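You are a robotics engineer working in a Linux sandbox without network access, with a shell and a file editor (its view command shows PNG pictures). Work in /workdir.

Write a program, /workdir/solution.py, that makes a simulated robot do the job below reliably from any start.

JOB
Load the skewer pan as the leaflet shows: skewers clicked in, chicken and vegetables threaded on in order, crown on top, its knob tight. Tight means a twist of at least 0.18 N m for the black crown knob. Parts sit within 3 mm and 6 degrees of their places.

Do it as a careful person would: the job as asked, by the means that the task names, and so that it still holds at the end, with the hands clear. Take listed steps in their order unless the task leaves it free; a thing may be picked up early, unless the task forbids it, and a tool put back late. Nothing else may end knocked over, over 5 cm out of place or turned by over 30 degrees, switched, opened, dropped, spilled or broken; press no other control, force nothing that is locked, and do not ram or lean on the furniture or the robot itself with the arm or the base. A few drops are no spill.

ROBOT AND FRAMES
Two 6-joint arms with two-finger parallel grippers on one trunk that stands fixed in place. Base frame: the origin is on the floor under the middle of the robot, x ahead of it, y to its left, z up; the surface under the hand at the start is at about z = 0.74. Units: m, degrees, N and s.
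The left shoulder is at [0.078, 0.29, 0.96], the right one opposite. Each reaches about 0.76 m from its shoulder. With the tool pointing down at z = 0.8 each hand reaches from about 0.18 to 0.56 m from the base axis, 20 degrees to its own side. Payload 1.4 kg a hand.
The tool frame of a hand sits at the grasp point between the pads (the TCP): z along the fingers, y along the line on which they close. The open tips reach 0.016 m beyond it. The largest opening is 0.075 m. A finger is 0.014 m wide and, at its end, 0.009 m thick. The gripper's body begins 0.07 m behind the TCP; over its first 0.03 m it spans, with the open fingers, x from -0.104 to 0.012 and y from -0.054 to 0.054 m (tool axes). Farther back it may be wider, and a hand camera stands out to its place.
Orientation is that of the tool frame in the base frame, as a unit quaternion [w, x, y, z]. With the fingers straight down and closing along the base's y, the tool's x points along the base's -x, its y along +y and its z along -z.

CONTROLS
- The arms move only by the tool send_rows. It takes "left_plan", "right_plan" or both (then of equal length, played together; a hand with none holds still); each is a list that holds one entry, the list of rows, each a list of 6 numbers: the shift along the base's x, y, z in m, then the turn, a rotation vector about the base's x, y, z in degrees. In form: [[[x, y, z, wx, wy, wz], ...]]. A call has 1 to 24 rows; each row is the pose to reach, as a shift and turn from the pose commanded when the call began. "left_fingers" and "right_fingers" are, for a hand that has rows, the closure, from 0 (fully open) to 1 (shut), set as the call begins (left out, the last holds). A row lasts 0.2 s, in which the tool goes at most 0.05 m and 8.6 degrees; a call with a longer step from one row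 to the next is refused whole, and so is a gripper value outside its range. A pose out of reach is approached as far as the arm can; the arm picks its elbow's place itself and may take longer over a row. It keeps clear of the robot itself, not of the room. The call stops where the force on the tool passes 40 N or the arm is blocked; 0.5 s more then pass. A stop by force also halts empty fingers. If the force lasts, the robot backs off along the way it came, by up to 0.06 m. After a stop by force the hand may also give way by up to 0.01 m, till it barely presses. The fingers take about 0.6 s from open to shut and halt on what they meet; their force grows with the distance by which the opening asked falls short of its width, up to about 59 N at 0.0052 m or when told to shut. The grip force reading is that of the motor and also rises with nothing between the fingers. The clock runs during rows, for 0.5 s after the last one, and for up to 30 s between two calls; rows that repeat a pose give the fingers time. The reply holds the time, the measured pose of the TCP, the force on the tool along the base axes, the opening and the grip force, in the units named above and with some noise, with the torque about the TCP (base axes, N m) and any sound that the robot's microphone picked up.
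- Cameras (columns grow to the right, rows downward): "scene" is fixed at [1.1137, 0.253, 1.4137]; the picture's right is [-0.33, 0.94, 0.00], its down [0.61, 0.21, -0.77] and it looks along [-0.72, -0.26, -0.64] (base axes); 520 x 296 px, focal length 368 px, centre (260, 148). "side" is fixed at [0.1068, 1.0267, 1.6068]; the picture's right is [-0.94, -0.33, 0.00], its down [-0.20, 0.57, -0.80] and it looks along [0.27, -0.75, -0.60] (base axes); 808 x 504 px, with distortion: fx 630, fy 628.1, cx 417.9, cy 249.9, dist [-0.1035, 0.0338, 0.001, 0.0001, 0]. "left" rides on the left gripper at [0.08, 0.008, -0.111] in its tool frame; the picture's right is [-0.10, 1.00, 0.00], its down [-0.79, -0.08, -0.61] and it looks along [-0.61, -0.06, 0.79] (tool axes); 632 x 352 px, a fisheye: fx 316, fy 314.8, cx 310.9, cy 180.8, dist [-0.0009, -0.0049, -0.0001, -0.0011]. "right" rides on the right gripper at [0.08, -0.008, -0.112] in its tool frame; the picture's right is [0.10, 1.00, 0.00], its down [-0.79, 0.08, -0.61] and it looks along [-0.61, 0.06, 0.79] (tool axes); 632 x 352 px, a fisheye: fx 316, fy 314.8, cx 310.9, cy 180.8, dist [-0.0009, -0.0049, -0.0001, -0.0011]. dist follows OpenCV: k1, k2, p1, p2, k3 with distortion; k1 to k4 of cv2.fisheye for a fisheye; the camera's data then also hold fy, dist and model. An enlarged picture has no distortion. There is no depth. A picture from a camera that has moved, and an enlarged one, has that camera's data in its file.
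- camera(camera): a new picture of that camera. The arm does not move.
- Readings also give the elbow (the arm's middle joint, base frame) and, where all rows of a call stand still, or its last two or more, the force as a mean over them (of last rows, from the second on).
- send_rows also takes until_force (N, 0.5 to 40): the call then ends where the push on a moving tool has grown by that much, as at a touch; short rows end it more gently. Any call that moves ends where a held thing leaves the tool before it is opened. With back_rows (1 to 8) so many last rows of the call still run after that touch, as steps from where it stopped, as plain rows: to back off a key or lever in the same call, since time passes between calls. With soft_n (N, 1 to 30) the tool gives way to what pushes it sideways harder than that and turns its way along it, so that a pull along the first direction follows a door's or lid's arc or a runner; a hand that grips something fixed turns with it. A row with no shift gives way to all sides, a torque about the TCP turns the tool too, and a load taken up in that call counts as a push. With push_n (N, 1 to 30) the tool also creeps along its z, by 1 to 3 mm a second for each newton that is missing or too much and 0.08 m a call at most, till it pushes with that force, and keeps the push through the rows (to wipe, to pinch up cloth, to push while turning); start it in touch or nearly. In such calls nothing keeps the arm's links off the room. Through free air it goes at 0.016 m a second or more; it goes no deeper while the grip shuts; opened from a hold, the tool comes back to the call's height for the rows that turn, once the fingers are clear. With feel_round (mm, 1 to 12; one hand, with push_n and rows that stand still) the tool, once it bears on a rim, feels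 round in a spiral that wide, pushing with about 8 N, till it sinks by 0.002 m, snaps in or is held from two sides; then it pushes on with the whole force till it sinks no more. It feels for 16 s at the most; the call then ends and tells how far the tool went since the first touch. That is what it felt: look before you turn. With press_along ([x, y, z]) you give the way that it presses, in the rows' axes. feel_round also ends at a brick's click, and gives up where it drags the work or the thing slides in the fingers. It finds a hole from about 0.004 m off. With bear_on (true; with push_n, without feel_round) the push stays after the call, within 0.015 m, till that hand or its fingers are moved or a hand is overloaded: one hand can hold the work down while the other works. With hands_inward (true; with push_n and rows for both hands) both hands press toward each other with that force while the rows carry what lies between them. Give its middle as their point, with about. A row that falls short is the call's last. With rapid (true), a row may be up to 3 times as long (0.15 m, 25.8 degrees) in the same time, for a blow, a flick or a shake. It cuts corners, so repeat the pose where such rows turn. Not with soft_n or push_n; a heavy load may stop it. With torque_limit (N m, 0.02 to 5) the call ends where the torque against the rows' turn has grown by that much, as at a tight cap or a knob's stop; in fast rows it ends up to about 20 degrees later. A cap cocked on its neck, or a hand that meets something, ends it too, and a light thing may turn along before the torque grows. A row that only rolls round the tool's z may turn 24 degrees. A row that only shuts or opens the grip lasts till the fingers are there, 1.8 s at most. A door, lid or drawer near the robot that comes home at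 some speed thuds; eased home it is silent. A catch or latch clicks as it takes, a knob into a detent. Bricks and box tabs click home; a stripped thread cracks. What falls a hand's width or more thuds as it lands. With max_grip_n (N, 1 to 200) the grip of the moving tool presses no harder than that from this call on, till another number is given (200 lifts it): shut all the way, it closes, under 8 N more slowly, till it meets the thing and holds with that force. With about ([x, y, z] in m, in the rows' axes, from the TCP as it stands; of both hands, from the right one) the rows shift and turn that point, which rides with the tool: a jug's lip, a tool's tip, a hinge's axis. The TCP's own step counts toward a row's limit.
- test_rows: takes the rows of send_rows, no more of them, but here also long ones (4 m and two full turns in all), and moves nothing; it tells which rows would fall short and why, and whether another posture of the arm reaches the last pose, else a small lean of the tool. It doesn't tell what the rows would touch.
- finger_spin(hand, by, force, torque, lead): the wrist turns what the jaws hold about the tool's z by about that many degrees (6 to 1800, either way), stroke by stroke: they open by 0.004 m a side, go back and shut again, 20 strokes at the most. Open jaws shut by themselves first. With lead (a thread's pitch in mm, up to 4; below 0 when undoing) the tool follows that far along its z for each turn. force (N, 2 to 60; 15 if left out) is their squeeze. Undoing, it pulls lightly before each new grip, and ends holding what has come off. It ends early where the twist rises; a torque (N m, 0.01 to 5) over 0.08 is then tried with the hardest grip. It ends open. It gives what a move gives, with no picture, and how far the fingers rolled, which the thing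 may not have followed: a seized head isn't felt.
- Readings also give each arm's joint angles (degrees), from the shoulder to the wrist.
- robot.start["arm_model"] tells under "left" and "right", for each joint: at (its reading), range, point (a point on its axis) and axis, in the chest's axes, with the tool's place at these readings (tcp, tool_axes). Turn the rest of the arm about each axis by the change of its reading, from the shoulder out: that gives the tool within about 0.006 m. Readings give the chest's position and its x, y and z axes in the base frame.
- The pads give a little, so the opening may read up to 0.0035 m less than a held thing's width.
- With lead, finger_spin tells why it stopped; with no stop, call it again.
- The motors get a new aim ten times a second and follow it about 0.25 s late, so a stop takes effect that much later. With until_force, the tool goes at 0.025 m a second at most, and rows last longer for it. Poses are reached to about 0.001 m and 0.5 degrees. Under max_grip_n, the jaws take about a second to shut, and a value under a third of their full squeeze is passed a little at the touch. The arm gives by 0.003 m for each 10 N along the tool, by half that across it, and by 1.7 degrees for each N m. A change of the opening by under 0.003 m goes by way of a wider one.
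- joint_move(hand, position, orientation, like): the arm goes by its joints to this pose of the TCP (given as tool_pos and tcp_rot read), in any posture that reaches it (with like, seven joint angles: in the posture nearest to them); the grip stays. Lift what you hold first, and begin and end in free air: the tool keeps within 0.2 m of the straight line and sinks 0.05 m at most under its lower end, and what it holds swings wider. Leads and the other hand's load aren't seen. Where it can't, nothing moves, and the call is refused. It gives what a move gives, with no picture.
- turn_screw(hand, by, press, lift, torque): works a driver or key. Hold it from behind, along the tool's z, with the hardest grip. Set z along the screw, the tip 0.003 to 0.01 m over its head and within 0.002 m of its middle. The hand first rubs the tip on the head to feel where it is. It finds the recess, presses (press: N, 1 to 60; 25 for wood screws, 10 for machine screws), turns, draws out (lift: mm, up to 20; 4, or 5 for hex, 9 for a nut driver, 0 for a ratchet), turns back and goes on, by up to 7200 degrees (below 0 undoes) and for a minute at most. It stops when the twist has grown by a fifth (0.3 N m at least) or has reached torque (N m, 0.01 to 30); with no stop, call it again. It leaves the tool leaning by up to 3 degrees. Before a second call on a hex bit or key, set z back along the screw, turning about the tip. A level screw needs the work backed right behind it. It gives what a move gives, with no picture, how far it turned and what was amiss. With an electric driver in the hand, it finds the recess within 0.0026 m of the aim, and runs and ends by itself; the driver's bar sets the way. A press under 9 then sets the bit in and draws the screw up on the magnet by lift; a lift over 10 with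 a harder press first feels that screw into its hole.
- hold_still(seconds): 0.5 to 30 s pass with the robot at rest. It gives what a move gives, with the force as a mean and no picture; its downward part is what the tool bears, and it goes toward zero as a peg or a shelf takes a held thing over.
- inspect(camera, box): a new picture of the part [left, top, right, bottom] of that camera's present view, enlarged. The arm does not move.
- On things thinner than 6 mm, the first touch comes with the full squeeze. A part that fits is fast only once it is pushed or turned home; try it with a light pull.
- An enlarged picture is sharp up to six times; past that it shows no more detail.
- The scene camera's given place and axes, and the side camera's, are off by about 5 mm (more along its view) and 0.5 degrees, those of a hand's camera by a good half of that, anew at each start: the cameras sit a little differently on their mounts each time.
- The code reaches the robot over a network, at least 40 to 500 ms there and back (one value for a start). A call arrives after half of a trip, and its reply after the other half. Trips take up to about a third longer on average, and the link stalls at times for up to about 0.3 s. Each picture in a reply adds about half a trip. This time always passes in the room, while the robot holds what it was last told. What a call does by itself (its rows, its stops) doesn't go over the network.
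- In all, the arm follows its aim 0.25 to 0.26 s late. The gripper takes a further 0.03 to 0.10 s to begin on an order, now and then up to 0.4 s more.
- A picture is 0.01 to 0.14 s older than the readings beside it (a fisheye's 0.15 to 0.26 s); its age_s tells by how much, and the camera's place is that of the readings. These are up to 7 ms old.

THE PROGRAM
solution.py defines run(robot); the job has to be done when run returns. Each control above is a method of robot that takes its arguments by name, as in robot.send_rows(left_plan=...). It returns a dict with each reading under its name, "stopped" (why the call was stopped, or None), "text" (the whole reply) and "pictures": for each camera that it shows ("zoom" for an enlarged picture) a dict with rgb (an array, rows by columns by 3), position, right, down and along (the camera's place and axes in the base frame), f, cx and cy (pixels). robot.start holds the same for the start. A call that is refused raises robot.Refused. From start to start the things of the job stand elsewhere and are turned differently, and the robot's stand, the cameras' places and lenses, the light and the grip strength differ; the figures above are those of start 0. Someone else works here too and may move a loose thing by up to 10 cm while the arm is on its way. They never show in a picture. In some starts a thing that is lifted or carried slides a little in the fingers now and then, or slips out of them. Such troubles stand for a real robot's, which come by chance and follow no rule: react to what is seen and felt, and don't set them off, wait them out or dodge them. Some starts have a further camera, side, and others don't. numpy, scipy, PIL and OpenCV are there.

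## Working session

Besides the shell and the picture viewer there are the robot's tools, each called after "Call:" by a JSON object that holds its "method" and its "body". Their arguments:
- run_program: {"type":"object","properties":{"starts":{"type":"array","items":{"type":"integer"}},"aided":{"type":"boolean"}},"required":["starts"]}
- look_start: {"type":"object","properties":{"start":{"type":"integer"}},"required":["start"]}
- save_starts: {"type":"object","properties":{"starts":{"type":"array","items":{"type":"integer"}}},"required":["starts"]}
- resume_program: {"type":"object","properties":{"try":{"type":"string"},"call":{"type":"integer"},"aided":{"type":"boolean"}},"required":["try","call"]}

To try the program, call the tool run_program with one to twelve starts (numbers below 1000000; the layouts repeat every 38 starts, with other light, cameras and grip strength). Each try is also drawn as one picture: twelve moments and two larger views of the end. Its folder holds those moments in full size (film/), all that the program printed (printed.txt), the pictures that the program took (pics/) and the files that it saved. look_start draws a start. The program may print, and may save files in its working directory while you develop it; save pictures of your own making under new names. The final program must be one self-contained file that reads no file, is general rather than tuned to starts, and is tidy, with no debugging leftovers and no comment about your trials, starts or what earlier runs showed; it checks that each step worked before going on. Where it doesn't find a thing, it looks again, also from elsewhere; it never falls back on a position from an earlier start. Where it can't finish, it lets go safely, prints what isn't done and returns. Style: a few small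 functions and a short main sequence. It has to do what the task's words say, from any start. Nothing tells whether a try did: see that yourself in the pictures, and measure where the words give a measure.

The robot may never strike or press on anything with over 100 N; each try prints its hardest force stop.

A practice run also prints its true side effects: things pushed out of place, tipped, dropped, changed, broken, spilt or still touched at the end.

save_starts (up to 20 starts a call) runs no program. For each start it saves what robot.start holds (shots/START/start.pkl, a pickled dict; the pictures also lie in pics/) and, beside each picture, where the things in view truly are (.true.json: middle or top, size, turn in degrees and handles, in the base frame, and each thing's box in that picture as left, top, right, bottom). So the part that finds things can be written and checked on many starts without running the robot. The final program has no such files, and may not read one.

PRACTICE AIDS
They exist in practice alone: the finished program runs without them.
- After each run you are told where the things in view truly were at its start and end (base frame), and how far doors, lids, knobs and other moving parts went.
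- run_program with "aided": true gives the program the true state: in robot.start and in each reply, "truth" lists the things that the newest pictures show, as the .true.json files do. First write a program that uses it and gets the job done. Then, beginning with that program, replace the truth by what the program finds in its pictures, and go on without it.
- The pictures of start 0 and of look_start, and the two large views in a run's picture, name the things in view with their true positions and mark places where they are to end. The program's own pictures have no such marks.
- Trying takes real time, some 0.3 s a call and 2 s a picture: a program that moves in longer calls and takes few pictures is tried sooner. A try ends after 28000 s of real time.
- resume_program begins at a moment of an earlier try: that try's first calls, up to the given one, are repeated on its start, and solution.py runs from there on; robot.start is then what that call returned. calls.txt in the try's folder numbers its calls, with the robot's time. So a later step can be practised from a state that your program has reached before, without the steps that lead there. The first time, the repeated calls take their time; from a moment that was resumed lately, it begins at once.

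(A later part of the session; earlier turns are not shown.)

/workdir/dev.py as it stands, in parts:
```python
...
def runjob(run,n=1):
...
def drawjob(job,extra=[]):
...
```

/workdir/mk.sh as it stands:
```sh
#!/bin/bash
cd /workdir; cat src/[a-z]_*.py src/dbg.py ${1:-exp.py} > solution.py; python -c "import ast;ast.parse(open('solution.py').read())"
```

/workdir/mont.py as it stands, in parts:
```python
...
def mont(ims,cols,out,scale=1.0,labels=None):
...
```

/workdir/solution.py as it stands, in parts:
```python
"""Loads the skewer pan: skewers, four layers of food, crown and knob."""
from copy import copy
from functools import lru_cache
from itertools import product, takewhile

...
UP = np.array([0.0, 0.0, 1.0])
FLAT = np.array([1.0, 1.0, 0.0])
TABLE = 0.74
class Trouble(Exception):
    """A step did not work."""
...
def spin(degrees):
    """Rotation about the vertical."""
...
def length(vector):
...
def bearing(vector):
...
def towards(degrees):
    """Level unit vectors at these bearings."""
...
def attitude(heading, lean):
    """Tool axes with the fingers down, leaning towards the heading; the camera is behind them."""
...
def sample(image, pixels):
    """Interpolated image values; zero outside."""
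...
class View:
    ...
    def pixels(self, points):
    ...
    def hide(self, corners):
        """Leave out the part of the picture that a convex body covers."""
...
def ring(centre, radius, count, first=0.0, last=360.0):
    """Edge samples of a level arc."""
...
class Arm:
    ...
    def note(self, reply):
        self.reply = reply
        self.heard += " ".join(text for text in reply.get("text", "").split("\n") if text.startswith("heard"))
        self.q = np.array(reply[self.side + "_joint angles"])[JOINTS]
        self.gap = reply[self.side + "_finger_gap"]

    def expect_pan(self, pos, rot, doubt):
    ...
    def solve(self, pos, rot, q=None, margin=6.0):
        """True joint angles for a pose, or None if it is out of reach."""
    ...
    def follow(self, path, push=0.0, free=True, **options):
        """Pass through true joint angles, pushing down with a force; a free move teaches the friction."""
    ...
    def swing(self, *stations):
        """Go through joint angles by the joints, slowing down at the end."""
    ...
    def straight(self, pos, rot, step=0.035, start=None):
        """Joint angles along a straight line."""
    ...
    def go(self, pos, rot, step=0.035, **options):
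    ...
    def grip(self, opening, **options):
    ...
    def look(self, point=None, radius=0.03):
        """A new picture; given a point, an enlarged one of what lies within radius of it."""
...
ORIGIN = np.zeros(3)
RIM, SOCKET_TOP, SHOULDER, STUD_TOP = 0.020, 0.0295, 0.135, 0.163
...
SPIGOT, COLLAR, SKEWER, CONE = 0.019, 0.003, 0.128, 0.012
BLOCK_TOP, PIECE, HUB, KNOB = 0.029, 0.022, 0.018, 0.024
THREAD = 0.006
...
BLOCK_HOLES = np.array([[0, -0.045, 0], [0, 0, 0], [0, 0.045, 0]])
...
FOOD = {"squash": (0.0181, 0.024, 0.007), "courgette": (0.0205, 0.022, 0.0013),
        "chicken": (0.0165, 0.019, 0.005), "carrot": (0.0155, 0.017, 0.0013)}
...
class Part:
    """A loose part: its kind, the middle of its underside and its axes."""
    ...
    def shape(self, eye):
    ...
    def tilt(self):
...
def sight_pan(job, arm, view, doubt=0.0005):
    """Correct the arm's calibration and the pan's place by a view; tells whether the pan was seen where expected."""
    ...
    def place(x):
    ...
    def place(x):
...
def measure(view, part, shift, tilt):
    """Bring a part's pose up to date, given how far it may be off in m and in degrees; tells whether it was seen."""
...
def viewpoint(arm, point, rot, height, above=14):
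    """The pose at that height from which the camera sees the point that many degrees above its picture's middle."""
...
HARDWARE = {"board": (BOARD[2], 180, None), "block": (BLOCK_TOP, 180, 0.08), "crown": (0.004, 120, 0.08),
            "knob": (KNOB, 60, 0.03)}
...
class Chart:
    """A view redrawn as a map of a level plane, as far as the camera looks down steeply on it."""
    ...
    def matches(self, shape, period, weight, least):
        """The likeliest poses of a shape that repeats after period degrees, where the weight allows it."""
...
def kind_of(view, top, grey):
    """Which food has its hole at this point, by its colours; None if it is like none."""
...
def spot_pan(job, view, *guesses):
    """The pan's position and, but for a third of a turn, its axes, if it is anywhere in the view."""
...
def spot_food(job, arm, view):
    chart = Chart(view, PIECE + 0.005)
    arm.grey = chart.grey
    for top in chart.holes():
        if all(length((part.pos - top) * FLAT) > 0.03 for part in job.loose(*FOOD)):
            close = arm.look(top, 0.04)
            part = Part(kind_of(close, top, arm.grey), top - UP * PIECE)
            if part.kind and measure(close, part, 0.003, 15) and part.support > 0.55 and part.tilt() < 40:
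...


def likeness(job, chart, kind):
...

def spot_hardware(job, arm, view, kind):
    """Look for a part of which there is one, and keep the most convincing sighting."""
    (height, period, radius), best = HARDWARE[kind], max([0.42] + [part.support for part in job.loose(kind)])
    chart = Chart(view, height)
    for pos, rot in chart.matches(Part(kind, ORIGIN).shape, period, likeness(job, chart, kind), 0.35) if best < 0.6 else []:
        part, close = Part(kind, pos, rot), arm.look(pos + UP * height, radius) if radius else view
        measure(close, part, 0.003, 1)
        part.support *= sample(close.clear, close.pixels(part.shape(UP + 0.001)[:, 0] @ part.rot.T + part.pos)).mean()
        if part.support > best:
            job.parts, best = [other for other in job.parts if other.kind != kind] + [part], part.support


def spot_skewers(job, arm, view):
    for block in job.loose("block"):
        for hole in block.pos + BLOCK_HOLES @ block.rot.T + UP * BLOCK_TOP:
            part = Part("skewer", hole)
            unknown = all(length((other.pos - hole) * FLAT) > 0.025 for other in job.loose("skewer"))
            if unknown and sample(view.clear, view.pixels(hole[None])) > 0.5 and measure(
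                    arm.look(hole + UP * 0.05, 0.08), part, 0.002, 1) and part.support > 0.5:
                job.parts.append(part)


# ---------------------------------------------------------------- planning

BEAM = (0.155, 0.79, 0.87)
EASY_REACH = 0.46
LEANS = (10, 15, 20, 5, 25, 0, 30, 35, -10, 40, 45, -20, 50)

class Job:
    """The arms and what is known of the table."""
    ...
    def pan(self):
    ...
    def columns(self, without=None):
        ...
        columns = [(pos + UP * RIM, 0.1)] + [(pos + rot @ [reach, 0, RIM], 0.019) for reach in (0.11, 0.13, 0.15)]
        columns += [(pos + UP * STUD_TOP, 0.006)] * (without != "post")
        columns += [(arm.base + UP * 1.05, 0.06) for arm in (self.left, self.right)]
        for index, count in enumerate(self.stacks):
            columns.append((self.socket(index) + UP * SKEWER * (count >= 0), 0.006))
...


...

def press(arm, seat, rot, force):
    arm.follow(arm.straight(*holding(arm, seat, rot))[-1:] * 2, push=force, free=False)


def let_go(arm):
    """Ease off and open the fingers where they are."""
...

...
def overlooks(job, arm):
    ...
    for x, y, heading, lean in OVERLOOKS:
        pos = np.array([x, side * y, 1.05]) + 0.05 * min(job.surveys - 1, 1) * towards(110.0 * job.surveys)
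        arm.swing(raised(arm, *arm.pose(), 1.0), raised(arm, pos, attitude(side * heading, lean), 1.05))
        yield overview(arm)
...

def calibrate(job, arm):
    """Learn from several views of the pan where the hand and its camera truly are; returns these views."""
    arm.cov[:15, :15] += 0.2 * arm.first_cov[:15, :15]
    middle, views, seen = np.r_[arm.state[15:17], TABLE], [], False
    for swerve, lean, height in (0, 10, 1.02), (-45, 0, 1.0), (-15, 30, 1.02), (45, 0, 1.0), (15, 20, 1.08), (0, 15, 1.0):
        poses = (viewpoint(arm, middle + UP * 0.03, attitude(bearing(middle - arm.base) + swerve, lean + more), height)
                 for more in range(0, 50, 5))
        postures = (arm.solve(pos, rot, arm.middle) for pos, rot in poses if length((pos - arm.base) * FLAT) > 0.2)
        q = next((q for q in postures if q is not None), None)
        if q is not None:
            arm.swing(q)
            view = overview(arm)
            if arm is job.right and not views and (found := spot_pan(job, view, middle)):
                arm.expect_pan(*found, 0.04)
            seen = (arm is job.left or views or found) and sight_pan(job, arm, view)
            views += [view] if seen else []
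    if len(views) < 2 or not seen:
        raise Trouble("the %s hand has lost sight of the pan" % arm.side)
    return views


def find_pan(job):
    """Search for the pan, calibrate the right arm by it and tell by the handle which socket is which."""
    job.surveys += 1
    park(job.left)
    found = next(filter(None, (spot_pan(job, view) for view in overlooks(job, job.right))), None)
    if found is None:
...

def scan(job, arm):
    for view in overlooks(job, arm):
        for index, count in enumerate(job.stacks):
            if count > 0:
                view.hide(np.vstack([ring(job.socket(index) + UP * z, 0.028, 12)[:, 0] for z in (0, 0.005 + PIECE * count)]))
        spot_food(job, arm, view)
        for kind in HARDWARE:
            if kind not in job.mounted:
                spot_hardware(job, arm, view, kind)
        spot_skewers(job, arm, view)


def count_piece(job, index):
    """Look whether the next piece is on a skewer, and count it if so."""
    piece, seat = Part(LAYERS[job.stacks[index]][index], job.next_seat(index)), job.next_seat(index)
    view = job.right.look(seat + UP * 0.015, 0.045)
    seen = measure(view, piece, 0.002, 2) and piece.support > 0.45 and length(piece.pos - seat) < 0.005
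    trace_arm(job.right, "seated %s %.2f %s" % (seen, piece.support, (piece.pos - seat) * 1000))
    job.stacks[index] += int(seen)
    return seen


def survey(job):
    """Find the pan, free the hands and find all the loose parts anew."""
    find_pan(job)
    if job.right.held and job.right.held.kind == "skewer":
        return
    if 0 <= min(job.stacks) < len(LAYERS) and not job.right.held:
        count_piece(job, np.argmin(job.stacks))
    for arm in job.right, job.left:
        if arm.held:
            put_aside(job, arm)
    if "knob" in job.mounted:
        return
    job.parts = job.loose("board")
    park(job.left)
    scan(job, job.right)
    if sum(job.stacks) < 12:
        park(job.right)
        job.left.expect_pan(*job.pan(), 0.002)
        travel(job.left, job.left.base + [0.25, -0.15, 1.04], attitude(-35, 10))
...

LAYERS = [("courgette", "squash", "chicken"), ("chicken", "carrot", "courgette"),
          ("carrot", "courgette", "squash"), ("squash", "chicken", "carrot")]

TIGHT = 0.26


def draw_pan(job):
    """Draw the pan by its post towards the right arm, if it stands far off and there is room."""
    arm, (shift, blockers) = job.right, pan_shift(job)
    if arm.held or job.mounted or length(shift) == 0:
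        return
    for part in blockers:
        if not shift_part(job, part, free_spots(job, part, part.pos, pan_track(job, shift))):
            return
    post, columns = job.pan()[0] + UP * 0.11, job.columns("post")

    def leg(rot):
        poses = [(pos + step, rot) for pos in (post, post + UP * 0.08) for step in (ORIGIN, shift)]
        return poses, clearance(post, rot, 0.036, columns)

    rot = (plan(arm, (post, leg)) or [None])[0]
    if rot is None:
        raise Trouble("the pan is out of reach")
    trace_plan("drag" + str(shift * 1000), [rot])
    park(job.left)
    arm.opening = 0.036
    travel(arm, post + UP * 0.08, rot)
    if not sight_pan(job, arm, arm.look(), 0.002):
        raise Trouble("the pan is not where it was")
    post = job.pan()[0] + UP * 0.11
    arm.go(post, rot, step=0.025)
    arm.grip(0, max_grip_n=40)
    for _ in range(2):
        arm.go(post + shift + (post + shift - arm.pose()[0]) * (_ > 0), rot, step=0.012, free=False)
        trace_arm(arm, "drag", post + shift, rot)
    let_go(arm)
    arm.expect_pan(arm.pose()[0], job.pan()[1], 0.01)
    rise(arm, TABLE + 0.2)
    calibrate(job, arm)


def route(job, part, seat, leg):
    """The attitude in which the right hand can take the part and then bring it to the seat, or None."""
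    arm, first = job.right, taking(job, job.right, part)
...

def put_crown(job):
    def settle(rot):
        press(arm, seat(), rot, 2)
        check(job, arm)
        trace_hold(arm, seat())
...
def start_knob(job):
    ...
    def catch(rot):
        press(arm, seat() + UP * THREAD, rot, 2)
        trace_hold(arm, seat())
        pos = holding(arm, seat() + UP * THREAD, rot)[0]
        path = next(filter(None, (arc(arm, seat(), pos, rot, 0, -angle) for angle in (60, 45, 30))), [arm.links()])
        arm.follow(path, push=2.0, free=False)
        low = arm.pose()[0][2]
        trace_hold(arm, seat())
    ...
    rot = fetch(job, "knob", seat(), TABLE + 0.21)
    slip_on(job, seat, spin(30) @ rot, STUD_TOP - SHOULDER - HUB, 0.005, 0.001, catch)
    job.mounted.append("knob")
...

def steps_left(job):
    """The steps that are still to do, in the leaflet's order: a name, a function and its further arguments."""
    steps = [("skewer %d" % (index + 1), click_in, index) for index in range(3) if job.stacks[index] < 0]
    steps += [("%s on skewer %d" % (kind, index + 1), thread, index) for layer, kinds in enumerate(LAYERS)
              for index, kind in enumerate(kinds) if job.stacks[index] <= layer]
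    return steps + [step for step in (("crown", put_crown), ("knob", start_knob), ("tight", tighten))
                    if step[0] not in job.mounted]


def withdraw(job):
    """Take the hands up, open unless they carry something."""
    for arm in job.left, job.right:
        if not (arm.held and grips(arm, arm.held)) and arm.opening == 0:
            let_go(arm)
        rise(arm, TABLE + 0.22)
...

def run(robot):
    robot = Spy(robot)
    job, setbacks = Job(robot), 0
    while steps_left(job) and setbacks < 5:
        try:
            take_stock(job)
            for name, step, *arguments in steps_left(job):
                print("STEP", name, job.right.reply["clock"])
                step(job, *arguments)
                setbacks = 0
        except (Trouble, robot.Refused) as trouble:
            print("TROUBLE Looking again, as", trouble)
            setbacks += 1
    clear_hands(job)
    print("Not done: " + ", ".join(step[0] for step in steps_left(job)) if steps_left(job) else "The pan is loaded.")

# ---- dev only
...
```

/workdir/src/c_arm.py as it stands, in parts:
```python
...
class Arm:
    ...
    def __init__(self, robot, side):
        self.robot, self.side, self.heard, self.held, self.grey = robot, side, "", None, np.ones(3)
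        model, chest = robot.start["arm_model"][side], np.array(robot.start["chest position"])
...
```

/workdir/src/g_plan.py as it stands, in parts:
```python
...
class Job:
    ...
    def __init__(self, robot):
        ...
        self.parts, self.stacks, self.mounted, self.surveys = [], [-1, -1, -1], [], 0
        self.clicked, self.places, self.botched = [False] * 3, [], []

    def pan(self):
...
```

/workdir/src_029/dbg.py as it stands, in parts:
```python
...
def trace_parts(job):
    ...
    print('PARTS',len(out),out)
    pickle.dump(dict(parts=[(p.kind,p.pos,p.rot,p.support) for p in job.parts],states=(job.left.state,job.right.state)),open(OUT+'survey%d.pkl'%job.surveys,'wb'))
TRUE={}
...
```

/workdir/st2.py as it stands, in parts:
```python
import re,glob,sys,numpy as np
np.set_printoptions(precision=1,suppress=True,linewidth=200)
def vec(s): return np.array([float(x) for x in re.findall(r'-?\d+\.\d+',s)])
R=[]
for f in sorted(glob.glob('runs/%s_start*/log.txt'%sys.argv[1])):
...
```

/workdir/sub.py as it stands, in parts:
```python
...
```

View /workdir/pics/m.png

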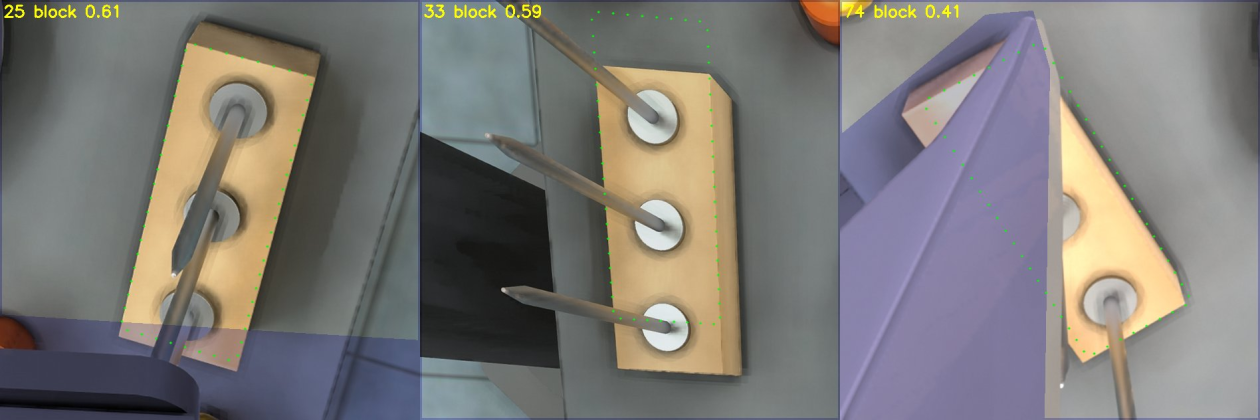

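```bash
cd /workdir && cat > e2.py <<'EOF'
from sub import *
# ---- arm: sounds as a list
sub('c_','self.robot, self.side, self.heard, self.held, self.grey = robot, side, "", None, np.ones(3)','self.robot, self.side, self.heard, self.held = robot, side, [], None')
sub('c_','''self.heard += " ".join(text for text in reply.get("text", "").split("\\n") if text.startswith("heard"))''',
 '''self.heard += re.findall("snap|pop", " ".join(re.findall("^heard.*", reply.get("text", ""), re.MULTILINE)))''')
sub('a_','from copy import copy\n','import re\nfrom collections import Counter\nfrom copy import copy\n')
# ---- search
sub('f_','''    arm.grey = chart.grey
''','')
sub('f_','kind_of(close, top, arm.grey)','kind_of(close, top, chart.grey)')
cut('f_','def spot_hardware','','''def spot_hardware(job, arm, view, kind):
    """Look for a part of which there is one, and keep the most convincing sighting."""
    (height, period, radius), best = HARDWARE[kind], max([0.42] + [part.support for part in job.loose(kind)])
    chart = Chart(view, height)
    for pos, rot in chart.matches(Part(kind, ORIGIN).shape, period, likeness(job, chart, kind), 0.35) if best < 0.7 else []:
        close = arm.look(pos + UP * height, radius) if radius else view
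        for along in (0, -0.02, 0.02) if kind == "block" else (0,):
            part = Part(kind, pos + rot[:, 1] * along, rot)
            measure(close, part, 0.005 if kind == "block" else 0.003, 1)
            part.support *= sample(close.clear, close.pixels(part.shape(UP + 0.001)[:, 0] @ part.rot.T + part.pos)).mean()
            if part.support > best:
                job.parts, best = [other for other in job.parts if other.kind != kind] + [part], part.support


def skewer_at(arm, hole):
    """The skewer that stands in a hole, if one is seen there."""
    part = Part("skewer", hole)
    return part if measure(arm.look(hole + UP * 0.05, 0.08), part, 0.002, 1) and part.support > 0.5 else None


def spot_skewers(job, arm, view):
    for block in job.loose("block") if job.missing()["skewer"] else []:
        for hole in block.pos + BLOCK_HOLES @ block.rot.T + UP * BLOCK_TOP:
            unknown = all(length((other.pos - hole) * FLAT) > 0.025 for other in job.loose("skewer"))
            if unknown and sample(view.clear, view.pixels(hole[None])) > 0.5 and (part := skewer_at(arm, hole)):
                job.parts.append(part)
''')
# ---- job
cut('g_','BEAM = ','BEAM = ','''LAYERS = [("courgette", "squash", "chicken"), ("chicken", "carrot", "courgette"),
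          ("carrot", "courgette", "squash"), ("squash", "chicken", "carrot")]
''')
sub('g_','''        self.clicked, self.places, self.botched = [False] * 3, [], []
''','''        self.current, self.sounds, self.places, self.botched = None, [[], [], []], [], []

    def attend(self, index):
        """Turn to a socket: what is heard from now on comes from its skewer."""
        self.current, self.right.heard = index, self.sounds[index]

    def clicked(self, index):
        return self.sounds[index][-1:] == ["snap"]

    def missing(self):
        """How many parts of each kind are still needed and not found."""
        needed = [layer[index] for index, count in enumerate(self.stacks) for layer in LAYERS[max(count, 0):]]
        needed += ["skewer"] * self.stacks.count(-1) + [kind for kind in ("crown", "knob") if kind not in self.mounted]
        return Counter(needed) - Counter(part.kind for part in self.parts + [self.right.held] if part)
''')
sub('g_','''        columns += [(pos + UP * STUD_TOP, 0.006)] * (without != "post")
        columns += [(arm.base + UP * 1.05, 0.06) for arm in (self.left, self.right)]
''','''        columns += [(pos + UP * STUD_TOP, 0.006)] + [(arm.base + UP * 1.05, 0.06) for arm in (self.left, self.right)]
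''')
# ---- move
cut('h_','def press','def let_go','''def press(arm, pos, rot, force):
    arm.follow(arm.straight(pos, rot)[-1:] * 2, push=force, free=False)


def clutch(job, spot, shift):
    """Take hold of the post or of a skewer at spot(), in an attitude in which the hand can then move by shift."""
    def leg(rot):
        pos = spot() - PADS * rot[:, 2]
        poses = [(pos + UP * height + step, rot) for height in (0, 0.07) for step in (ORIGIN, shift)]
        return poses, clearance(pos, rot, 0.036, others)

    arm, columns = job.right, job.columns()
    others = columns[(length(columns[:, :2] - spot()[:2]) > 0.005) | (columns[:, 3] > 0.01)]
    rot = plan(arm, (spot(), leg))[1]
    if rot is None:
        raise Trouble("the pan is out of reach")
    trace_plan("clutch" + str(shift * 1000), [rot])
    park(job.left)
    arm.opening = 0.036
    travel(arm, *leg(rot)[0][2])
    if not sight_pan(job, arm, arm.look(), 0.002):
        raise Trouble("the pan is not where it was")
    arm.go(*leg(rot)[0][0], step=0.015)
    arm.grip(0, max_grip_n=45)
    if arm.gap < 0.002:
        raise Trouble("the fingers have closed on nothing")
    return rot


''')
# ---- survey
cut('i_','def calibrate','def find_pan','''def calibrate(job, arm):
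    """Learn from several views of the pan where the hand and its camera truly are; returns the views that show it."""
    arm.cov[:15, :15] += 0.2 * arm.first_cov[:15, :15]
    middle, views = np.r_[arm.state[15:17], TABLE], []
    for swerve, lean, height in (0, 10, 1.02), (-45, 0, 1.0), (-15, 30, 1.02), (45, 0, 1.0), (15, 20, 1.08), (0, 15, 1.0):
        poses = (viewpoint(arm, middle + UP * 0.03, attitude(bearing(middle - arm.base) + swerve, lean + more), height)
                 for more in range(0, 50, 5))
        postures = (arm.solve(pos, rot, arm.middle) for pos, rot in poses if length((pos - arm.base) * FLAT) > 0.2)
        q = next((q for q in postures if q is not None), None)
        if q is not None:
            arm.swing(q)
            view = overview(arm)
            if arm is job.right and not views and (found := spot_pan(job, view, middle)):
                arm.expect_pan(*found, 0.04)
            if (arm is job.left or views or found) and sight_pan(job, arm, view):
                views.append(view)
    arm.calibrated |= len(views) > 2
    if len(views) < 3 and arm is job.right:
        raise Trouble("the pan is lost from sight")
    return views


''')
sub('i_','''    job.surveys += 1
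    park(job.left)
''','''    park(job.left)
''')
sub('i_','''        pos = np.array([x, side * y, 1.05]) + 0.05 * min(job.surveys - 1, 1) * towards(110.0 * job.surveys)
''','''        pos = np.array([x, side * y, 1.05]) + 0.05 * min(job.surveys, 1) * towards(110.0 * job.surveys)
''')
cut('i_','def scan','','''def scan(job, arm):
    """Look over one half of the table for loose parts."""
    park(job.left if arm is job.right else job.right)
    if not arm.calibrated:
        arm.expect_pan(*job.pan(), 0.002)
        travel(arm, arm.base + [0.25, -0.15, 1.04], attitude(-35, 10))
        calibrate(job, arm)
    for view in overlooks(job, arm):
        for index, count in enumerate(job.stacks):
            if count > 0:
                view.hide(np.vstack([ring(job.socket(index) + UP * z, 0.028, 12)[:, 0] for z in (0, 0.005 + PIECE * count)]))
        if any(kind in FOOD for kind in job.missing()):
            spot_food(job, arm, view)
        for kind in HARDWARE:
            if kind not in job.mounted:
                spot_hardware(job, arm, view, kind)
        spot_skewers(job, arm, view)


def piece_seated(job, index):
    """Whether the next piece of a skewer is seen in its place."""
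    piece, seat = Part(LAYERS[job.stacks[index]][index], job.next_seat(index)), job.next_seat(index)
    view = job.right.look(seat + UP * 0.015, 0.045)
    seen = measure(view, piece, 0.002, 2) and piece.support > 0.45 and length(piece.pos - seat) < 0.005
    trace_arm(job.right, "seated %s %.2f %s" % (seen, piece.support, (piece.pos - seat) * 1000))
    return seen


def visit(job, point):
    """Take the right hand's camera to several views of a point in the pan, pausing at each."""
    arm = job.right
    for swerve in 0, -40, 40:
        poses = (viewpoint(arm, point, attitude(bearing(point - arm.base) + swerve, lean), 0.95) for lean in range(0, 50, 5))
        for pose in islice((pose for pose in poses if arm.solve(*pose, arm.middle) is not None), 1):
            travel(arm, *pose)
            if sight_pan(job, arm, arm.look(), 0.001):
                yield


def review(job, index):
    """See what has come of the last work at a socket."""
    if job.stacks[index] <= 0 and not job.clicked(index):
        job.stacks[index] = -1
        job.stacks[index] += any(skewer_at(job.right, job.socket(index)) for _ in visit(job, job.socket(index)))
    elif job.stacks[index] == min(job.stacks) < len(LAYERS):
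        job.stacks[index] += any(piece_seated(job, index) for _ in visit(job, job.next_seat(index)))


def survey(job):
    """Find the pan, free the hands and find all the loose parts anew."""
    find_pan(job)
    if job.right.held and job.right.held.kind == "skewer":
        return
    if job.current is not None and not job.right.held:
        review(job, job.current)
    for arm in job.right, job.left:
        if arm.held:
            put_aside(job, arm)
    job.parts = job.loose("board")
    for arm in [job.right, job.left] * 2:
        if job.missing():
            scan(job, arm)
            job.surveys += arm is job.left or not job.missing()
    job.places += [job.pan()[0][:2]] + [part.pos[:2] for part in job.parts]
    trace_parts(job)
''')
sub('a_','import product, takewhile','import islice, product, takewhile')
# ---- steps
cut('j_','LAYERS = ','def put_crown','''TIGHT = 0.26


def draw_pan(job):
    """Draw the pan by its post towards the right arm, if it stands far off and there is room."""
    arm, (shift, blockers) = job.right, pan_shift(job)
    if arm.held or job.mounted or length(shift) == 0:
        return
    for part in blockers:
        if not shift_part(job, [part], lambda part: free_spots(job, part, part.pos, pan_track(job, shift))):
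            return
    rot = clutch(job, lambda: job.pan()[0] + UP * 0.11, shift)
    goal = arm.pose()[0] + shift
    arm.go(goal, rot, step=0.012, free=False)
    arm.go(goal + (goal - arm.pose()[0]), rot, step=0.012, free=False)
    trace_arm(arm, "drag", goal, rot)
    let_go(arm)
    arm.expect_pan(job.pan()[0] + shift + arm.pose()[0] - goal, job.pan()[1], 0.01)
    rise(arm, TABLE + 0.2)
    calibrate(job, arm)


def route(job, part, seat, leg):
    """The rating and the attitude of the best way for the right hand to take a part and bring it to the seat."""
    arm, first = job.right, taking(job, job.right, part)

    def both(rot):
        twist = job.right.state[17] - bearing(part.rot[:, 0])
        swerve = bearing(-rot[:, 0]) + twist - bearing(seat - arm.base)
        (poses, room), (more, space) = first(rot), leg(spin(twist - 120 * round(swerve / 120)) @ rot)
        return poses + more, min(room, space)

    stages = [(part.pos, both)] if part.kind == "crown" else [(part.pos, first), (seat, leg)]
    return plan(arm, *stages, leans=LEANS if part.tilt() < 9 else [])


def handovers(job, part, seat, leg, least):
    """The free spots from which the right hand could bring the part to the seat with more than the least rating."""
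    others = copy(job)
    others.parts = [other for other in job.parts if other is not part]
    rated = [(route(others, Part(part.kind, spot), seat, leg)[0], spot) for spot in free_spots(job, part, HANDOVER)]
    return [spot for rating, spot in sorted(rated, key=lambda option: -round(option[0], 3)) if rating > least]


def fetch(job, kind, seat, top, without=None):
    """Get a part of this kind into the right hand; returns the attitude in which to bring it to the seat.

    A part that lies out of reach, tilted or awkwardly is first moved to a better spot.
    """
    arm = job.right
    for attempt in range(6):
        leg = putting(job, Part(kind, seat), seat, top, without)
        if arm.held:
            rot = best_heading(arm, seat, 0, lambda rot: leg(upright(job, arm, rot)))[1]
            if rot is not None:
                trace_plan("deliver", [upright(job, arm, rot)])
                return upright(job, arm, rot)
            if kind == "skewer":
                raise Trouble("the skewer cannot be brought to its socket")
            put_aside(job, arm)
        routes = [(*route(job, part, seat, leg), part) for part in job.loose(kind)]
        rating, rot, part = max(routes, key=lambda option: option[0], default=(0, None, None))
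        awkward = kind != "skewer" and (rot is None or attempt == 0 and rating < 0.6 * plan(arm, (seat, leg))[0])
        if awkward and shift_part(job, job.loose(kind), lambda part: handovers(job, part, seat, leg, 1.4 * rating)):
            continue
        if rot is None:
            break
        trace_plan(kind + " %.1f" % (rating * 1000), [rot])
        take(job, arm, part, rot)
    raise Trouble("no %s is found within reach" % kind)


def latch(job, index, pos, rot):
    """Press a skewer down, harder and harder, until it snaps in; tells whether it has."""
    for force in 3, 6, 10, 14:
        if not job.clicked(index):
            press(job.right, pos, rot, force)
    return job.clicked(index)


def click_in(job, index):
    """Bring a skewer to its socket, unless one stands in it, and click it in."""
    arm, seat = job.right, lambda: job.socket(index)
    if job.stacks[index] < 0:
        rot = fetch(job, "skewer", seat(), TABLE + 0.175)
        job.attend(index)
        slip_on(job, seat, rot, SPIGOT, 0.012, 0.0013, lambda rot: latch(job, index, *holding(arm, seat(), rot)))
        job.stacks[index] = 0
    else:
        job.attend(index)
        rot = clutch(job, lambda: seat() + UP * (SKEWER - 0.024), ORIGIN)
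        latch(job, index, arm.pose()[0], rot)
    let_go(arm)
    rise(arm, TABLE + 0.185)
    if not job.clicked(index):
        raise Trouble("the skewer is not latched")


def thread(job, index):
    """Put the next piece on a skewer and take it down as far as there is room for the hand."""
    arm, seat = job.right, lambda: job.next_seat(index)
    kind, entry = LAYERS[job.stacks[index]][index], SKEWER - COLLAR - PIECE * job.stacks[index]
    rot = fetch(job, kind, seat() + UP * (entry - 0.04), TABLE + 0.195, index)
    job.attend(index)
    rot = slip_on(job, seat, rot, entry, 0.01, 0.0015)
    columns, height = job.columns(index), entry - 0.02
    while height > 0.006 and clearance(*holding(arm, seat() + UP * (height - 0.003), rot), arm.gap + 0.022, columns) > 0.003:
        height -= 0.003
    trace_arm(arm, "drop %.3f" % height)
    arm.go(*holding(arm, seat() + UP * height, rot), step=0.012, free=False)
    let_go(arm)
    seated = piece_seated(job, index)
    rise(arm, TABLE + 0.185)
    if not seated and not any(piece_seated(job, index) for _ in visit(job, seat())):
        raise Trouble("the %s is not seen in its place" % kind)
    job.stacks[index] += 1


''')
sub('j_','''        press(arm, seat(), rot, 2)
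        check(job, arm)''','''        press(arm, *holding(arm, seat(), rot), 2)
        check(job, arm)''')
sub('j_','''        press(arm, seat() + UP * THREAD, rot, 2)
        trace_hold(arm, seat())
        pos = holding(arm, seat() + UP * THREAD, rot)[0]
''','''        pos = holding(arm, seat() + UP * THREAD, rot)[0]
        press(arm, pos, rot, 2)
        trace_hold(arm, seat())
''')
sub('j_','STUD_TOP - SHOULDER - HUB, 0.005, 0.001, catch)','STUD_TOP - SHOULDER - HUB, 0.0045, 0.001, catch)')
cut('j_','def steps_left','def withdraw','''def steps_left(job):
    """The steps that are still to do, in the leaflet's order: a name, a function and its further arguments.

    Of the three sockets the farthest comes first, so that the hand need not reach past the others.
    """
    order = sorted(range(3), key=lambda index: (job.stacks[index], -length(job.socket(index) - job.right.base)))
    steps = [("skewer %d" % (index + 1), click_in, index) for index in order if not job.clicked(index) and not job.mounted]
    steps += [("%s on skewer %d" % (kinds[index], index + 1), thread, index) for layer, kinds in enumerate(LAYERS)
              for index in order if job.stacks[index] <= layer]
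    return steps + [step for step in (("crown", put_crown), ("knob", start_knob), ("tight", tighten))
                    if step[0] not in job.mounted]


''')
cut('j_','def run(robot)','','''def run(robot):
    robot = Spy(robot)
    job, setbacks = Job(robot), Counter()
    while steps_left(job) and setbacks[len(steps_left(job))] < 5:
        try:
            take_stock(job)
            while steps_left(job):
                name, step, *arguments = steps_left(job)[0]
                print("STEP", name, job.right.reply["clock"])
                step(job, *arguments)
        except (Trouble, robot.Refused) as trouble:
            print("TROUBLE Looking again, as", trouble)
            setbacks[len(steps_left(job))] += 1
    clear_hands(job)
    print("Not done: " + ", ".join(step[0] for step in steps_left(job)) if steps_left(job) else "The pan is loaded.")
''')
EOF
python e2.py && ./mk.sh && grep -h "heard" runs/029_start*/log.txt | grep -o "heard[^']*" | sort | uniq -c | sort -rn | head; python -m pyflakes solution.py 2>&1 | head
```

```text
     33 heard: snap
      3 heard: thud
      1 heard: pop
python3.13: No module named pyflakes
```

```bash
cd /workdir && cat > e3.py <<'EOF'
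from sub import *
cut('i_','def review','def survey','''def review(job, index):
    """See what has come of the unfinished work at a socket."""
    if job.stacks[index] > 0 or job.stacks[index] == 0 and job.clicked(index):
        job.stacks[index] += job.stacks[index] < len(LAYERS) and any(
            piece_seated(job, index) for _ in visit(job, job.next_seat(index)))
    elif any(skewer_at(job.right, job.socket(index)) for _ in visit(job, job.socket(index))):
        job.stacks[index] = 0
    else:
        job.stacks[index], job.sounds[index][:] = -1, []


''')
sub('i_','''        review(job, job.current)
''','''        review(job, job.current)
    job.current = None
''')
sub('i_','job.surveys += arm is job.left or not job.missing()','job.surveys += arm is job.left and bool(job.missing())')
sub('j_','''            setbacks[len(steps_left(job))] += 1
''','''            setbacks[len(steps_left(job))] += 1
            job.surveys += 1
''')
sub('j_','''                step(job, *arguments)
''','''                step(job, *arguments)
                job.current = None
''')
EOF
python e3.py && ./mk.sh; ls runs/*/survey1.pkl | sed 's/runs.//;s/.survey1.pkl//' | tr '\n' ' '
```

```text
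025_start15 025_start2 025_start24 026_start0 026_start24 027_start0 027_start2 028_start0 028_start5 028_start9 029_start1 029_start10 029_start11 029_start12 029_start13 029_start3 029_start4 029_start5 029_start6 029_start7 029_start8 029_start9 
```

```bash
cd /workdir && sed -i "s/open(OUT+'survey%d.pkl'%job.surveys,'wb')/open(OUT+'survey%d.pkl'%(1+sum(f.startswith('survey') for f in os.listdir(OUT or '.'))),'wb')/" src/dbg.py && cat > simplan.py <<'EOF'
# offline: run the step planning with teleporting hands
from dev import *
import dev,time,sys
G=vars(dev);out=[]
def take(job,arm,part,rot):
    job.parts.remove(part);pos=grasp_point(part,rot);arm.held=Part(part.kind,(part.pos-pos)@rot,rot.T@part.rot);arm.at=(pos,rot)
    arm.pose=lambda q=None:arm.at
    out.append('%s%s%d'%('' if arm.side=='right' else 'L',part.kind[:3],round(lean_of(rot))))
def set_down(job,arm,spot,rot):
    job.parts.append(Part(arm.held.kind,spot,spin(bearing(rot@arm.held.rot[:,0]))));arm.held=None;out.append('>%d'%round(lean_of(rot)))
G.update(take=take,set_down=set_down,trace_plan=lambda *a:None)
def sim(job):
    arm=job.right;shift,blockers=pan_shift(job)
    ok=all(shift_part(job,[p],lambda part: free_spots(job, part, part.pos, pan_track(job, shift))) for p in blockers)
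    if ok: arm.state[15:17]+=shift[:2]
    out.append('pan%.2f|'%length((job.pan()[0]-arm.base)*FLAT))
    while steps_left(job):
        name,step,*a=steps_left(job)[0]
        if step is click_in: rot=fetch(job,'skewer',job.socket(a[0]),TABLE+.175);job.stacks[a[0]]=0;job.sounds[a[0]]=['snap']
        elif step is thread:
            i=a[0];entry=SKEWER-COLLAR-PIECE*job.stacks[i]
            rot=fetch(job,LAYERS[job.stacks[i]][i],job.next_seat(i)+UP*(entry-.04),TABLE+.195,i);job.stacks[i]+=1
        elif step is put_crown: rot=fetch(job,'crown',job.pan()[0]+UP*SHOULDER,TABLE+.205);job.mounted.append('crown')
        elif step is start_knob: rot=fetch(job,'knob',job.pan()[0]+UP*(SHOULDER+HUB),TABLE+.21);job.mounted+=['knob','tight']
        arm.held=None;out.append(',')
if __name__=='__main__':
  for run in sys.argv[1:]:
    out.clear();t=time.time()
    try: sim(runjob(run))
    except Trouble as e: out.append(str(e))
    print(run,'%ds'%(time.time()-t),''.join(o if o[0] in '>,' else ' '+o for o in out),flush=True)
EOF
(timeout 550 python simplan.py 025_start15 025_start2 025_start24 028_start0 029_start10 029_start11 029_start12 029_start13 > o1.txt 2>&1 &  timeout 550 python simplan.py 029_start3 029_start4 029_start5 029_start6 029_start7 029_start8 029_start9 > o2.txt 2>&1; wait); cat o1.txt o2.txt
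```

```text
025_start15 7s  Lsqu10>25 Lsqu10>10 pan0.58| no skewer is found within reach
025_start2 29s  pan0.41| ske15, ske10, ske10, squ20, Lchi-20>-20 chi10, Lcou10>10 cou10, car15, Lcou10>10 cou10, no chicken is found within reach
025_start24 44s  pan0.40| ske10, ske10, ske10, squ30, cou30, Lchi-20>-20 chi10, car15, Lchi-20>-10 chi10, Lcou10>15 cou10, Lcou25>25 cou15, car15, squ25, Lchi-30>-30 chi15, squ30, car-20>-20 car10, cro-20>-20 cro10, kno10,
028_start0 108s  kno10>10 pan0.46| ske20, ske10, ske10, squ30, Lchi10>10 chi25, cou20, car25, Lcou5>-10 cou20, Lchi10>10 chi20, Lcou10>-10 cou25, squ10, Lcar25>20 car15, Lchi35>30 chi25, Lcar10>10 car15, Lsqu10>10 squ15, cro10, kno15,
029_start10 62s  pan0.46| ske20, ske10, ske10, squ25, chi35, cou25, car30, cou10, chi30, cou45>40 cou25, squ25, Lcar10>10 car10, Lchi45>45 chi25, Lcar35>30 car10, Lsqu10>10 squ10, cro10, kno10,
029_start11 47s  pan0.44| ske15, ske10, ske10, squ20, chi25, cou15, car20, cou35, chi20, Lcou10>10 cou20, Lsqu10>10 squ10, car35, Lchi-20>-20 chi20, no carrot is found within reach
029_start12 92s  kno10>10 pan0.48| ske20, ske10, ske10, Lsqu10>10 squ25, chi40, cou10, car25, Lcou30>25 cou10, Lchi10>25 chi20, Lcou5>5 cou25, Lsqu25>20 squ10, car35, Lchi10>10 chi25, Lcar-10>-10 car10, Lsqu15>40 squ10, cro10, kno15,
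029_start13 58s  pan0.48| ske30, ske15, ske10, squ25, chi20, cou35, car25, Lcou15>15 cou20, chi10, Lcou10>10 cou25, squ35, Lcar25>15 car20, Lchi10>10 chi25, Lcar-20>-20 car20, Lsqu-20>-20 squ10, cro15, kno15,
029_start3 118s  pan0.46| ske35, ske25, ske10, squ35, Lchi10>10 chi15, Lcou10>5 cou10, Lcar20>15 car25, Lcou30>25 cou15, Lchi10>15 chi10, Lcou-20>-20 cou25, Lsqu-20>-30 squ15, Lcar10>10 car20, Lchi-20>-20 chi25, Lcar15>15 car15, Lsqu20>15 squ10, cro15, kno45>40 kno15,
029_start4 41s  pan0.41| ske10, ske10, ske10, squ20, Lchi10>10 chi10, Lcou10>10 cou20, car10, Lcou10>10 cou10, Lchi-20>-20 chi10, Lcou-20>-30 cou10, squ0, car10, Lchi-30>-30 chi10, car35, squ-30>-30 squ10, cro0, kno10,
029_start5 139s  pan0.47| ske25, ske10, ske10, squ25, Lchi10>0 chi15, Lcou10>10 cou20, car25, Lcou10>10 cou15, Lchi10>10 chi20, Lcou10>10 cou30, Lsqu35>30 squ15, Lcar15>10 car20, Lchi5>10 chi30, Lcar10>10 car15, Lsqu10>10 squ20, cro15, kno15,
029_start6 76s  pan0.47| ske20, ske10, ske10, squ25, Lchi20>15 chi20, cou20, car30, cou25, Lchi15>10 chi25, cou25, squ10>10 squ10, Lcar-10>-10 car10, Lchi10>10 chi25, Lcar35>30 car10, squ45>40 squ10, cro15, kno15,
029_start7 142s  pan0.51| ske30, ske15, ske10, Lsqu10>10 squ35, chi30, Lcou10>10 cou20, car40, Lcou25>20 cou25, Lchi35>30 chi20, Lcou10>10 cou35, Lsqu45>40 squ25, Lcar10>15 car20, Lchi10>10 chi35, Lcar10>10 car30, Lsqu10>-10 squ20, cro20, kno20,
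```

```bash
cd /workdir && cat > t1.py <<'EOF'
from dev import *
ims=[]
for run in '025_start15','025_start2','029_start11':
    job=runjob(run);im=drawjob(job)
    for p in job.parts:
        cv2.putText(im,p.kind[:3],(int(320-p.pos[1]*500)-12,int(440-p.pos[0]*500)+4),0,.4,(255,255,255),1)
    ims.append(im[40:,60:600])
    print(run,job.pan()[0],job.missing())
    for p in job.loose('skewer',*FOOD):
        r=[plan(a,(p.pos,taking(job,a,p))) for a in (job.left,job.right)]
        if max(x[0] for x in r)<.007: print('  ',p.kind,p.pos*1000,round(p.tilt()),[(round(x[0]*1000,1),lh(x[1])) for x in r])
mont(ims,3,'pics/m.png')
EOF
python t1.py
```

```text
025_start15 [0.66 0.03 0.74] Counter()
   skewer [ 595.53 -133.06  770.15] 0 [(0.5, None), (np.float64(3.9), (50, 62))]
   skewer [ 560.30 -105.10  769.98] 0 [(0.5, None), (np.float64(2.7), (50, 51))]
025_start2 [ 0.43 -0.12  0.74] Counter({'chicken': 1})
   courgette [181.86 275.98 745.51] 3 [(np.float64(2.7), (-20, 19)), (0.5, None)]
   chicken [759.52 109.17 745.24] 40 [(0.5, None), (0.5, None)]
029_start11 [ 0.49 -0.20  0.74] Counter({'carrot': 1})
```

View /workdir/pics/m.png

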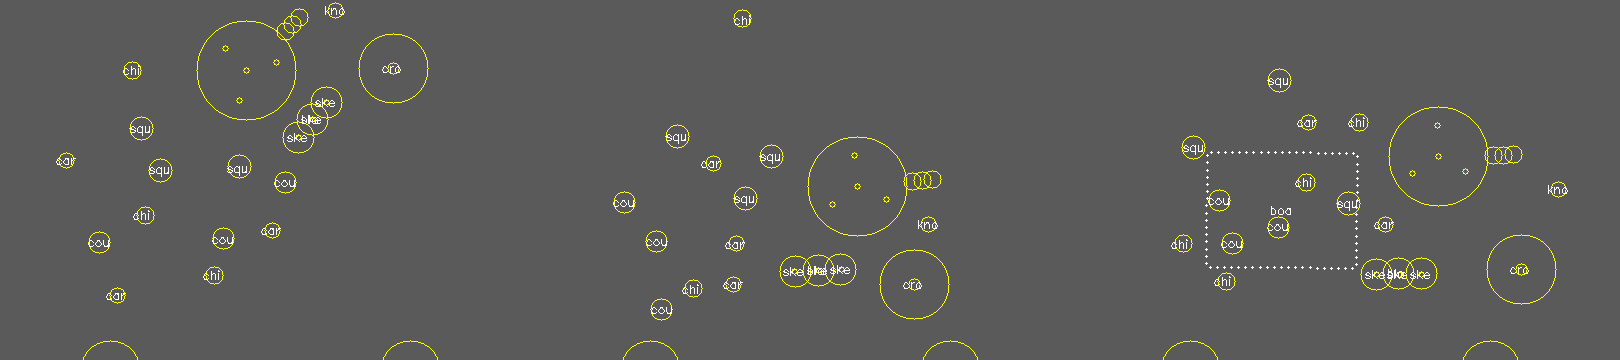

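```bash
cd /workdir && cat > e4.py <<'EOF'
from sub import *
sub('i_','''        if any(kind in FOOD for kind in job.missing()):
''','''        if min(job.stacks) < len(LAYERS):
''')
sub('i_','''    for arm in [job.right, job.left] * 2:
        if job.missing():
            scan(job, arm)
            job.surveys += arm is job.left and bool(job.missing())
''','''    for count, arm in enumerate([job.right, job.left] * 2):
        if job.missing() or count == 1 and min(job.stacks) < len(LAYERS):
            job.surveys += count == 2
            scan(job, arm)
''')
EOF
python e4.py && ./mk.sh
```

```text
(no output)
```

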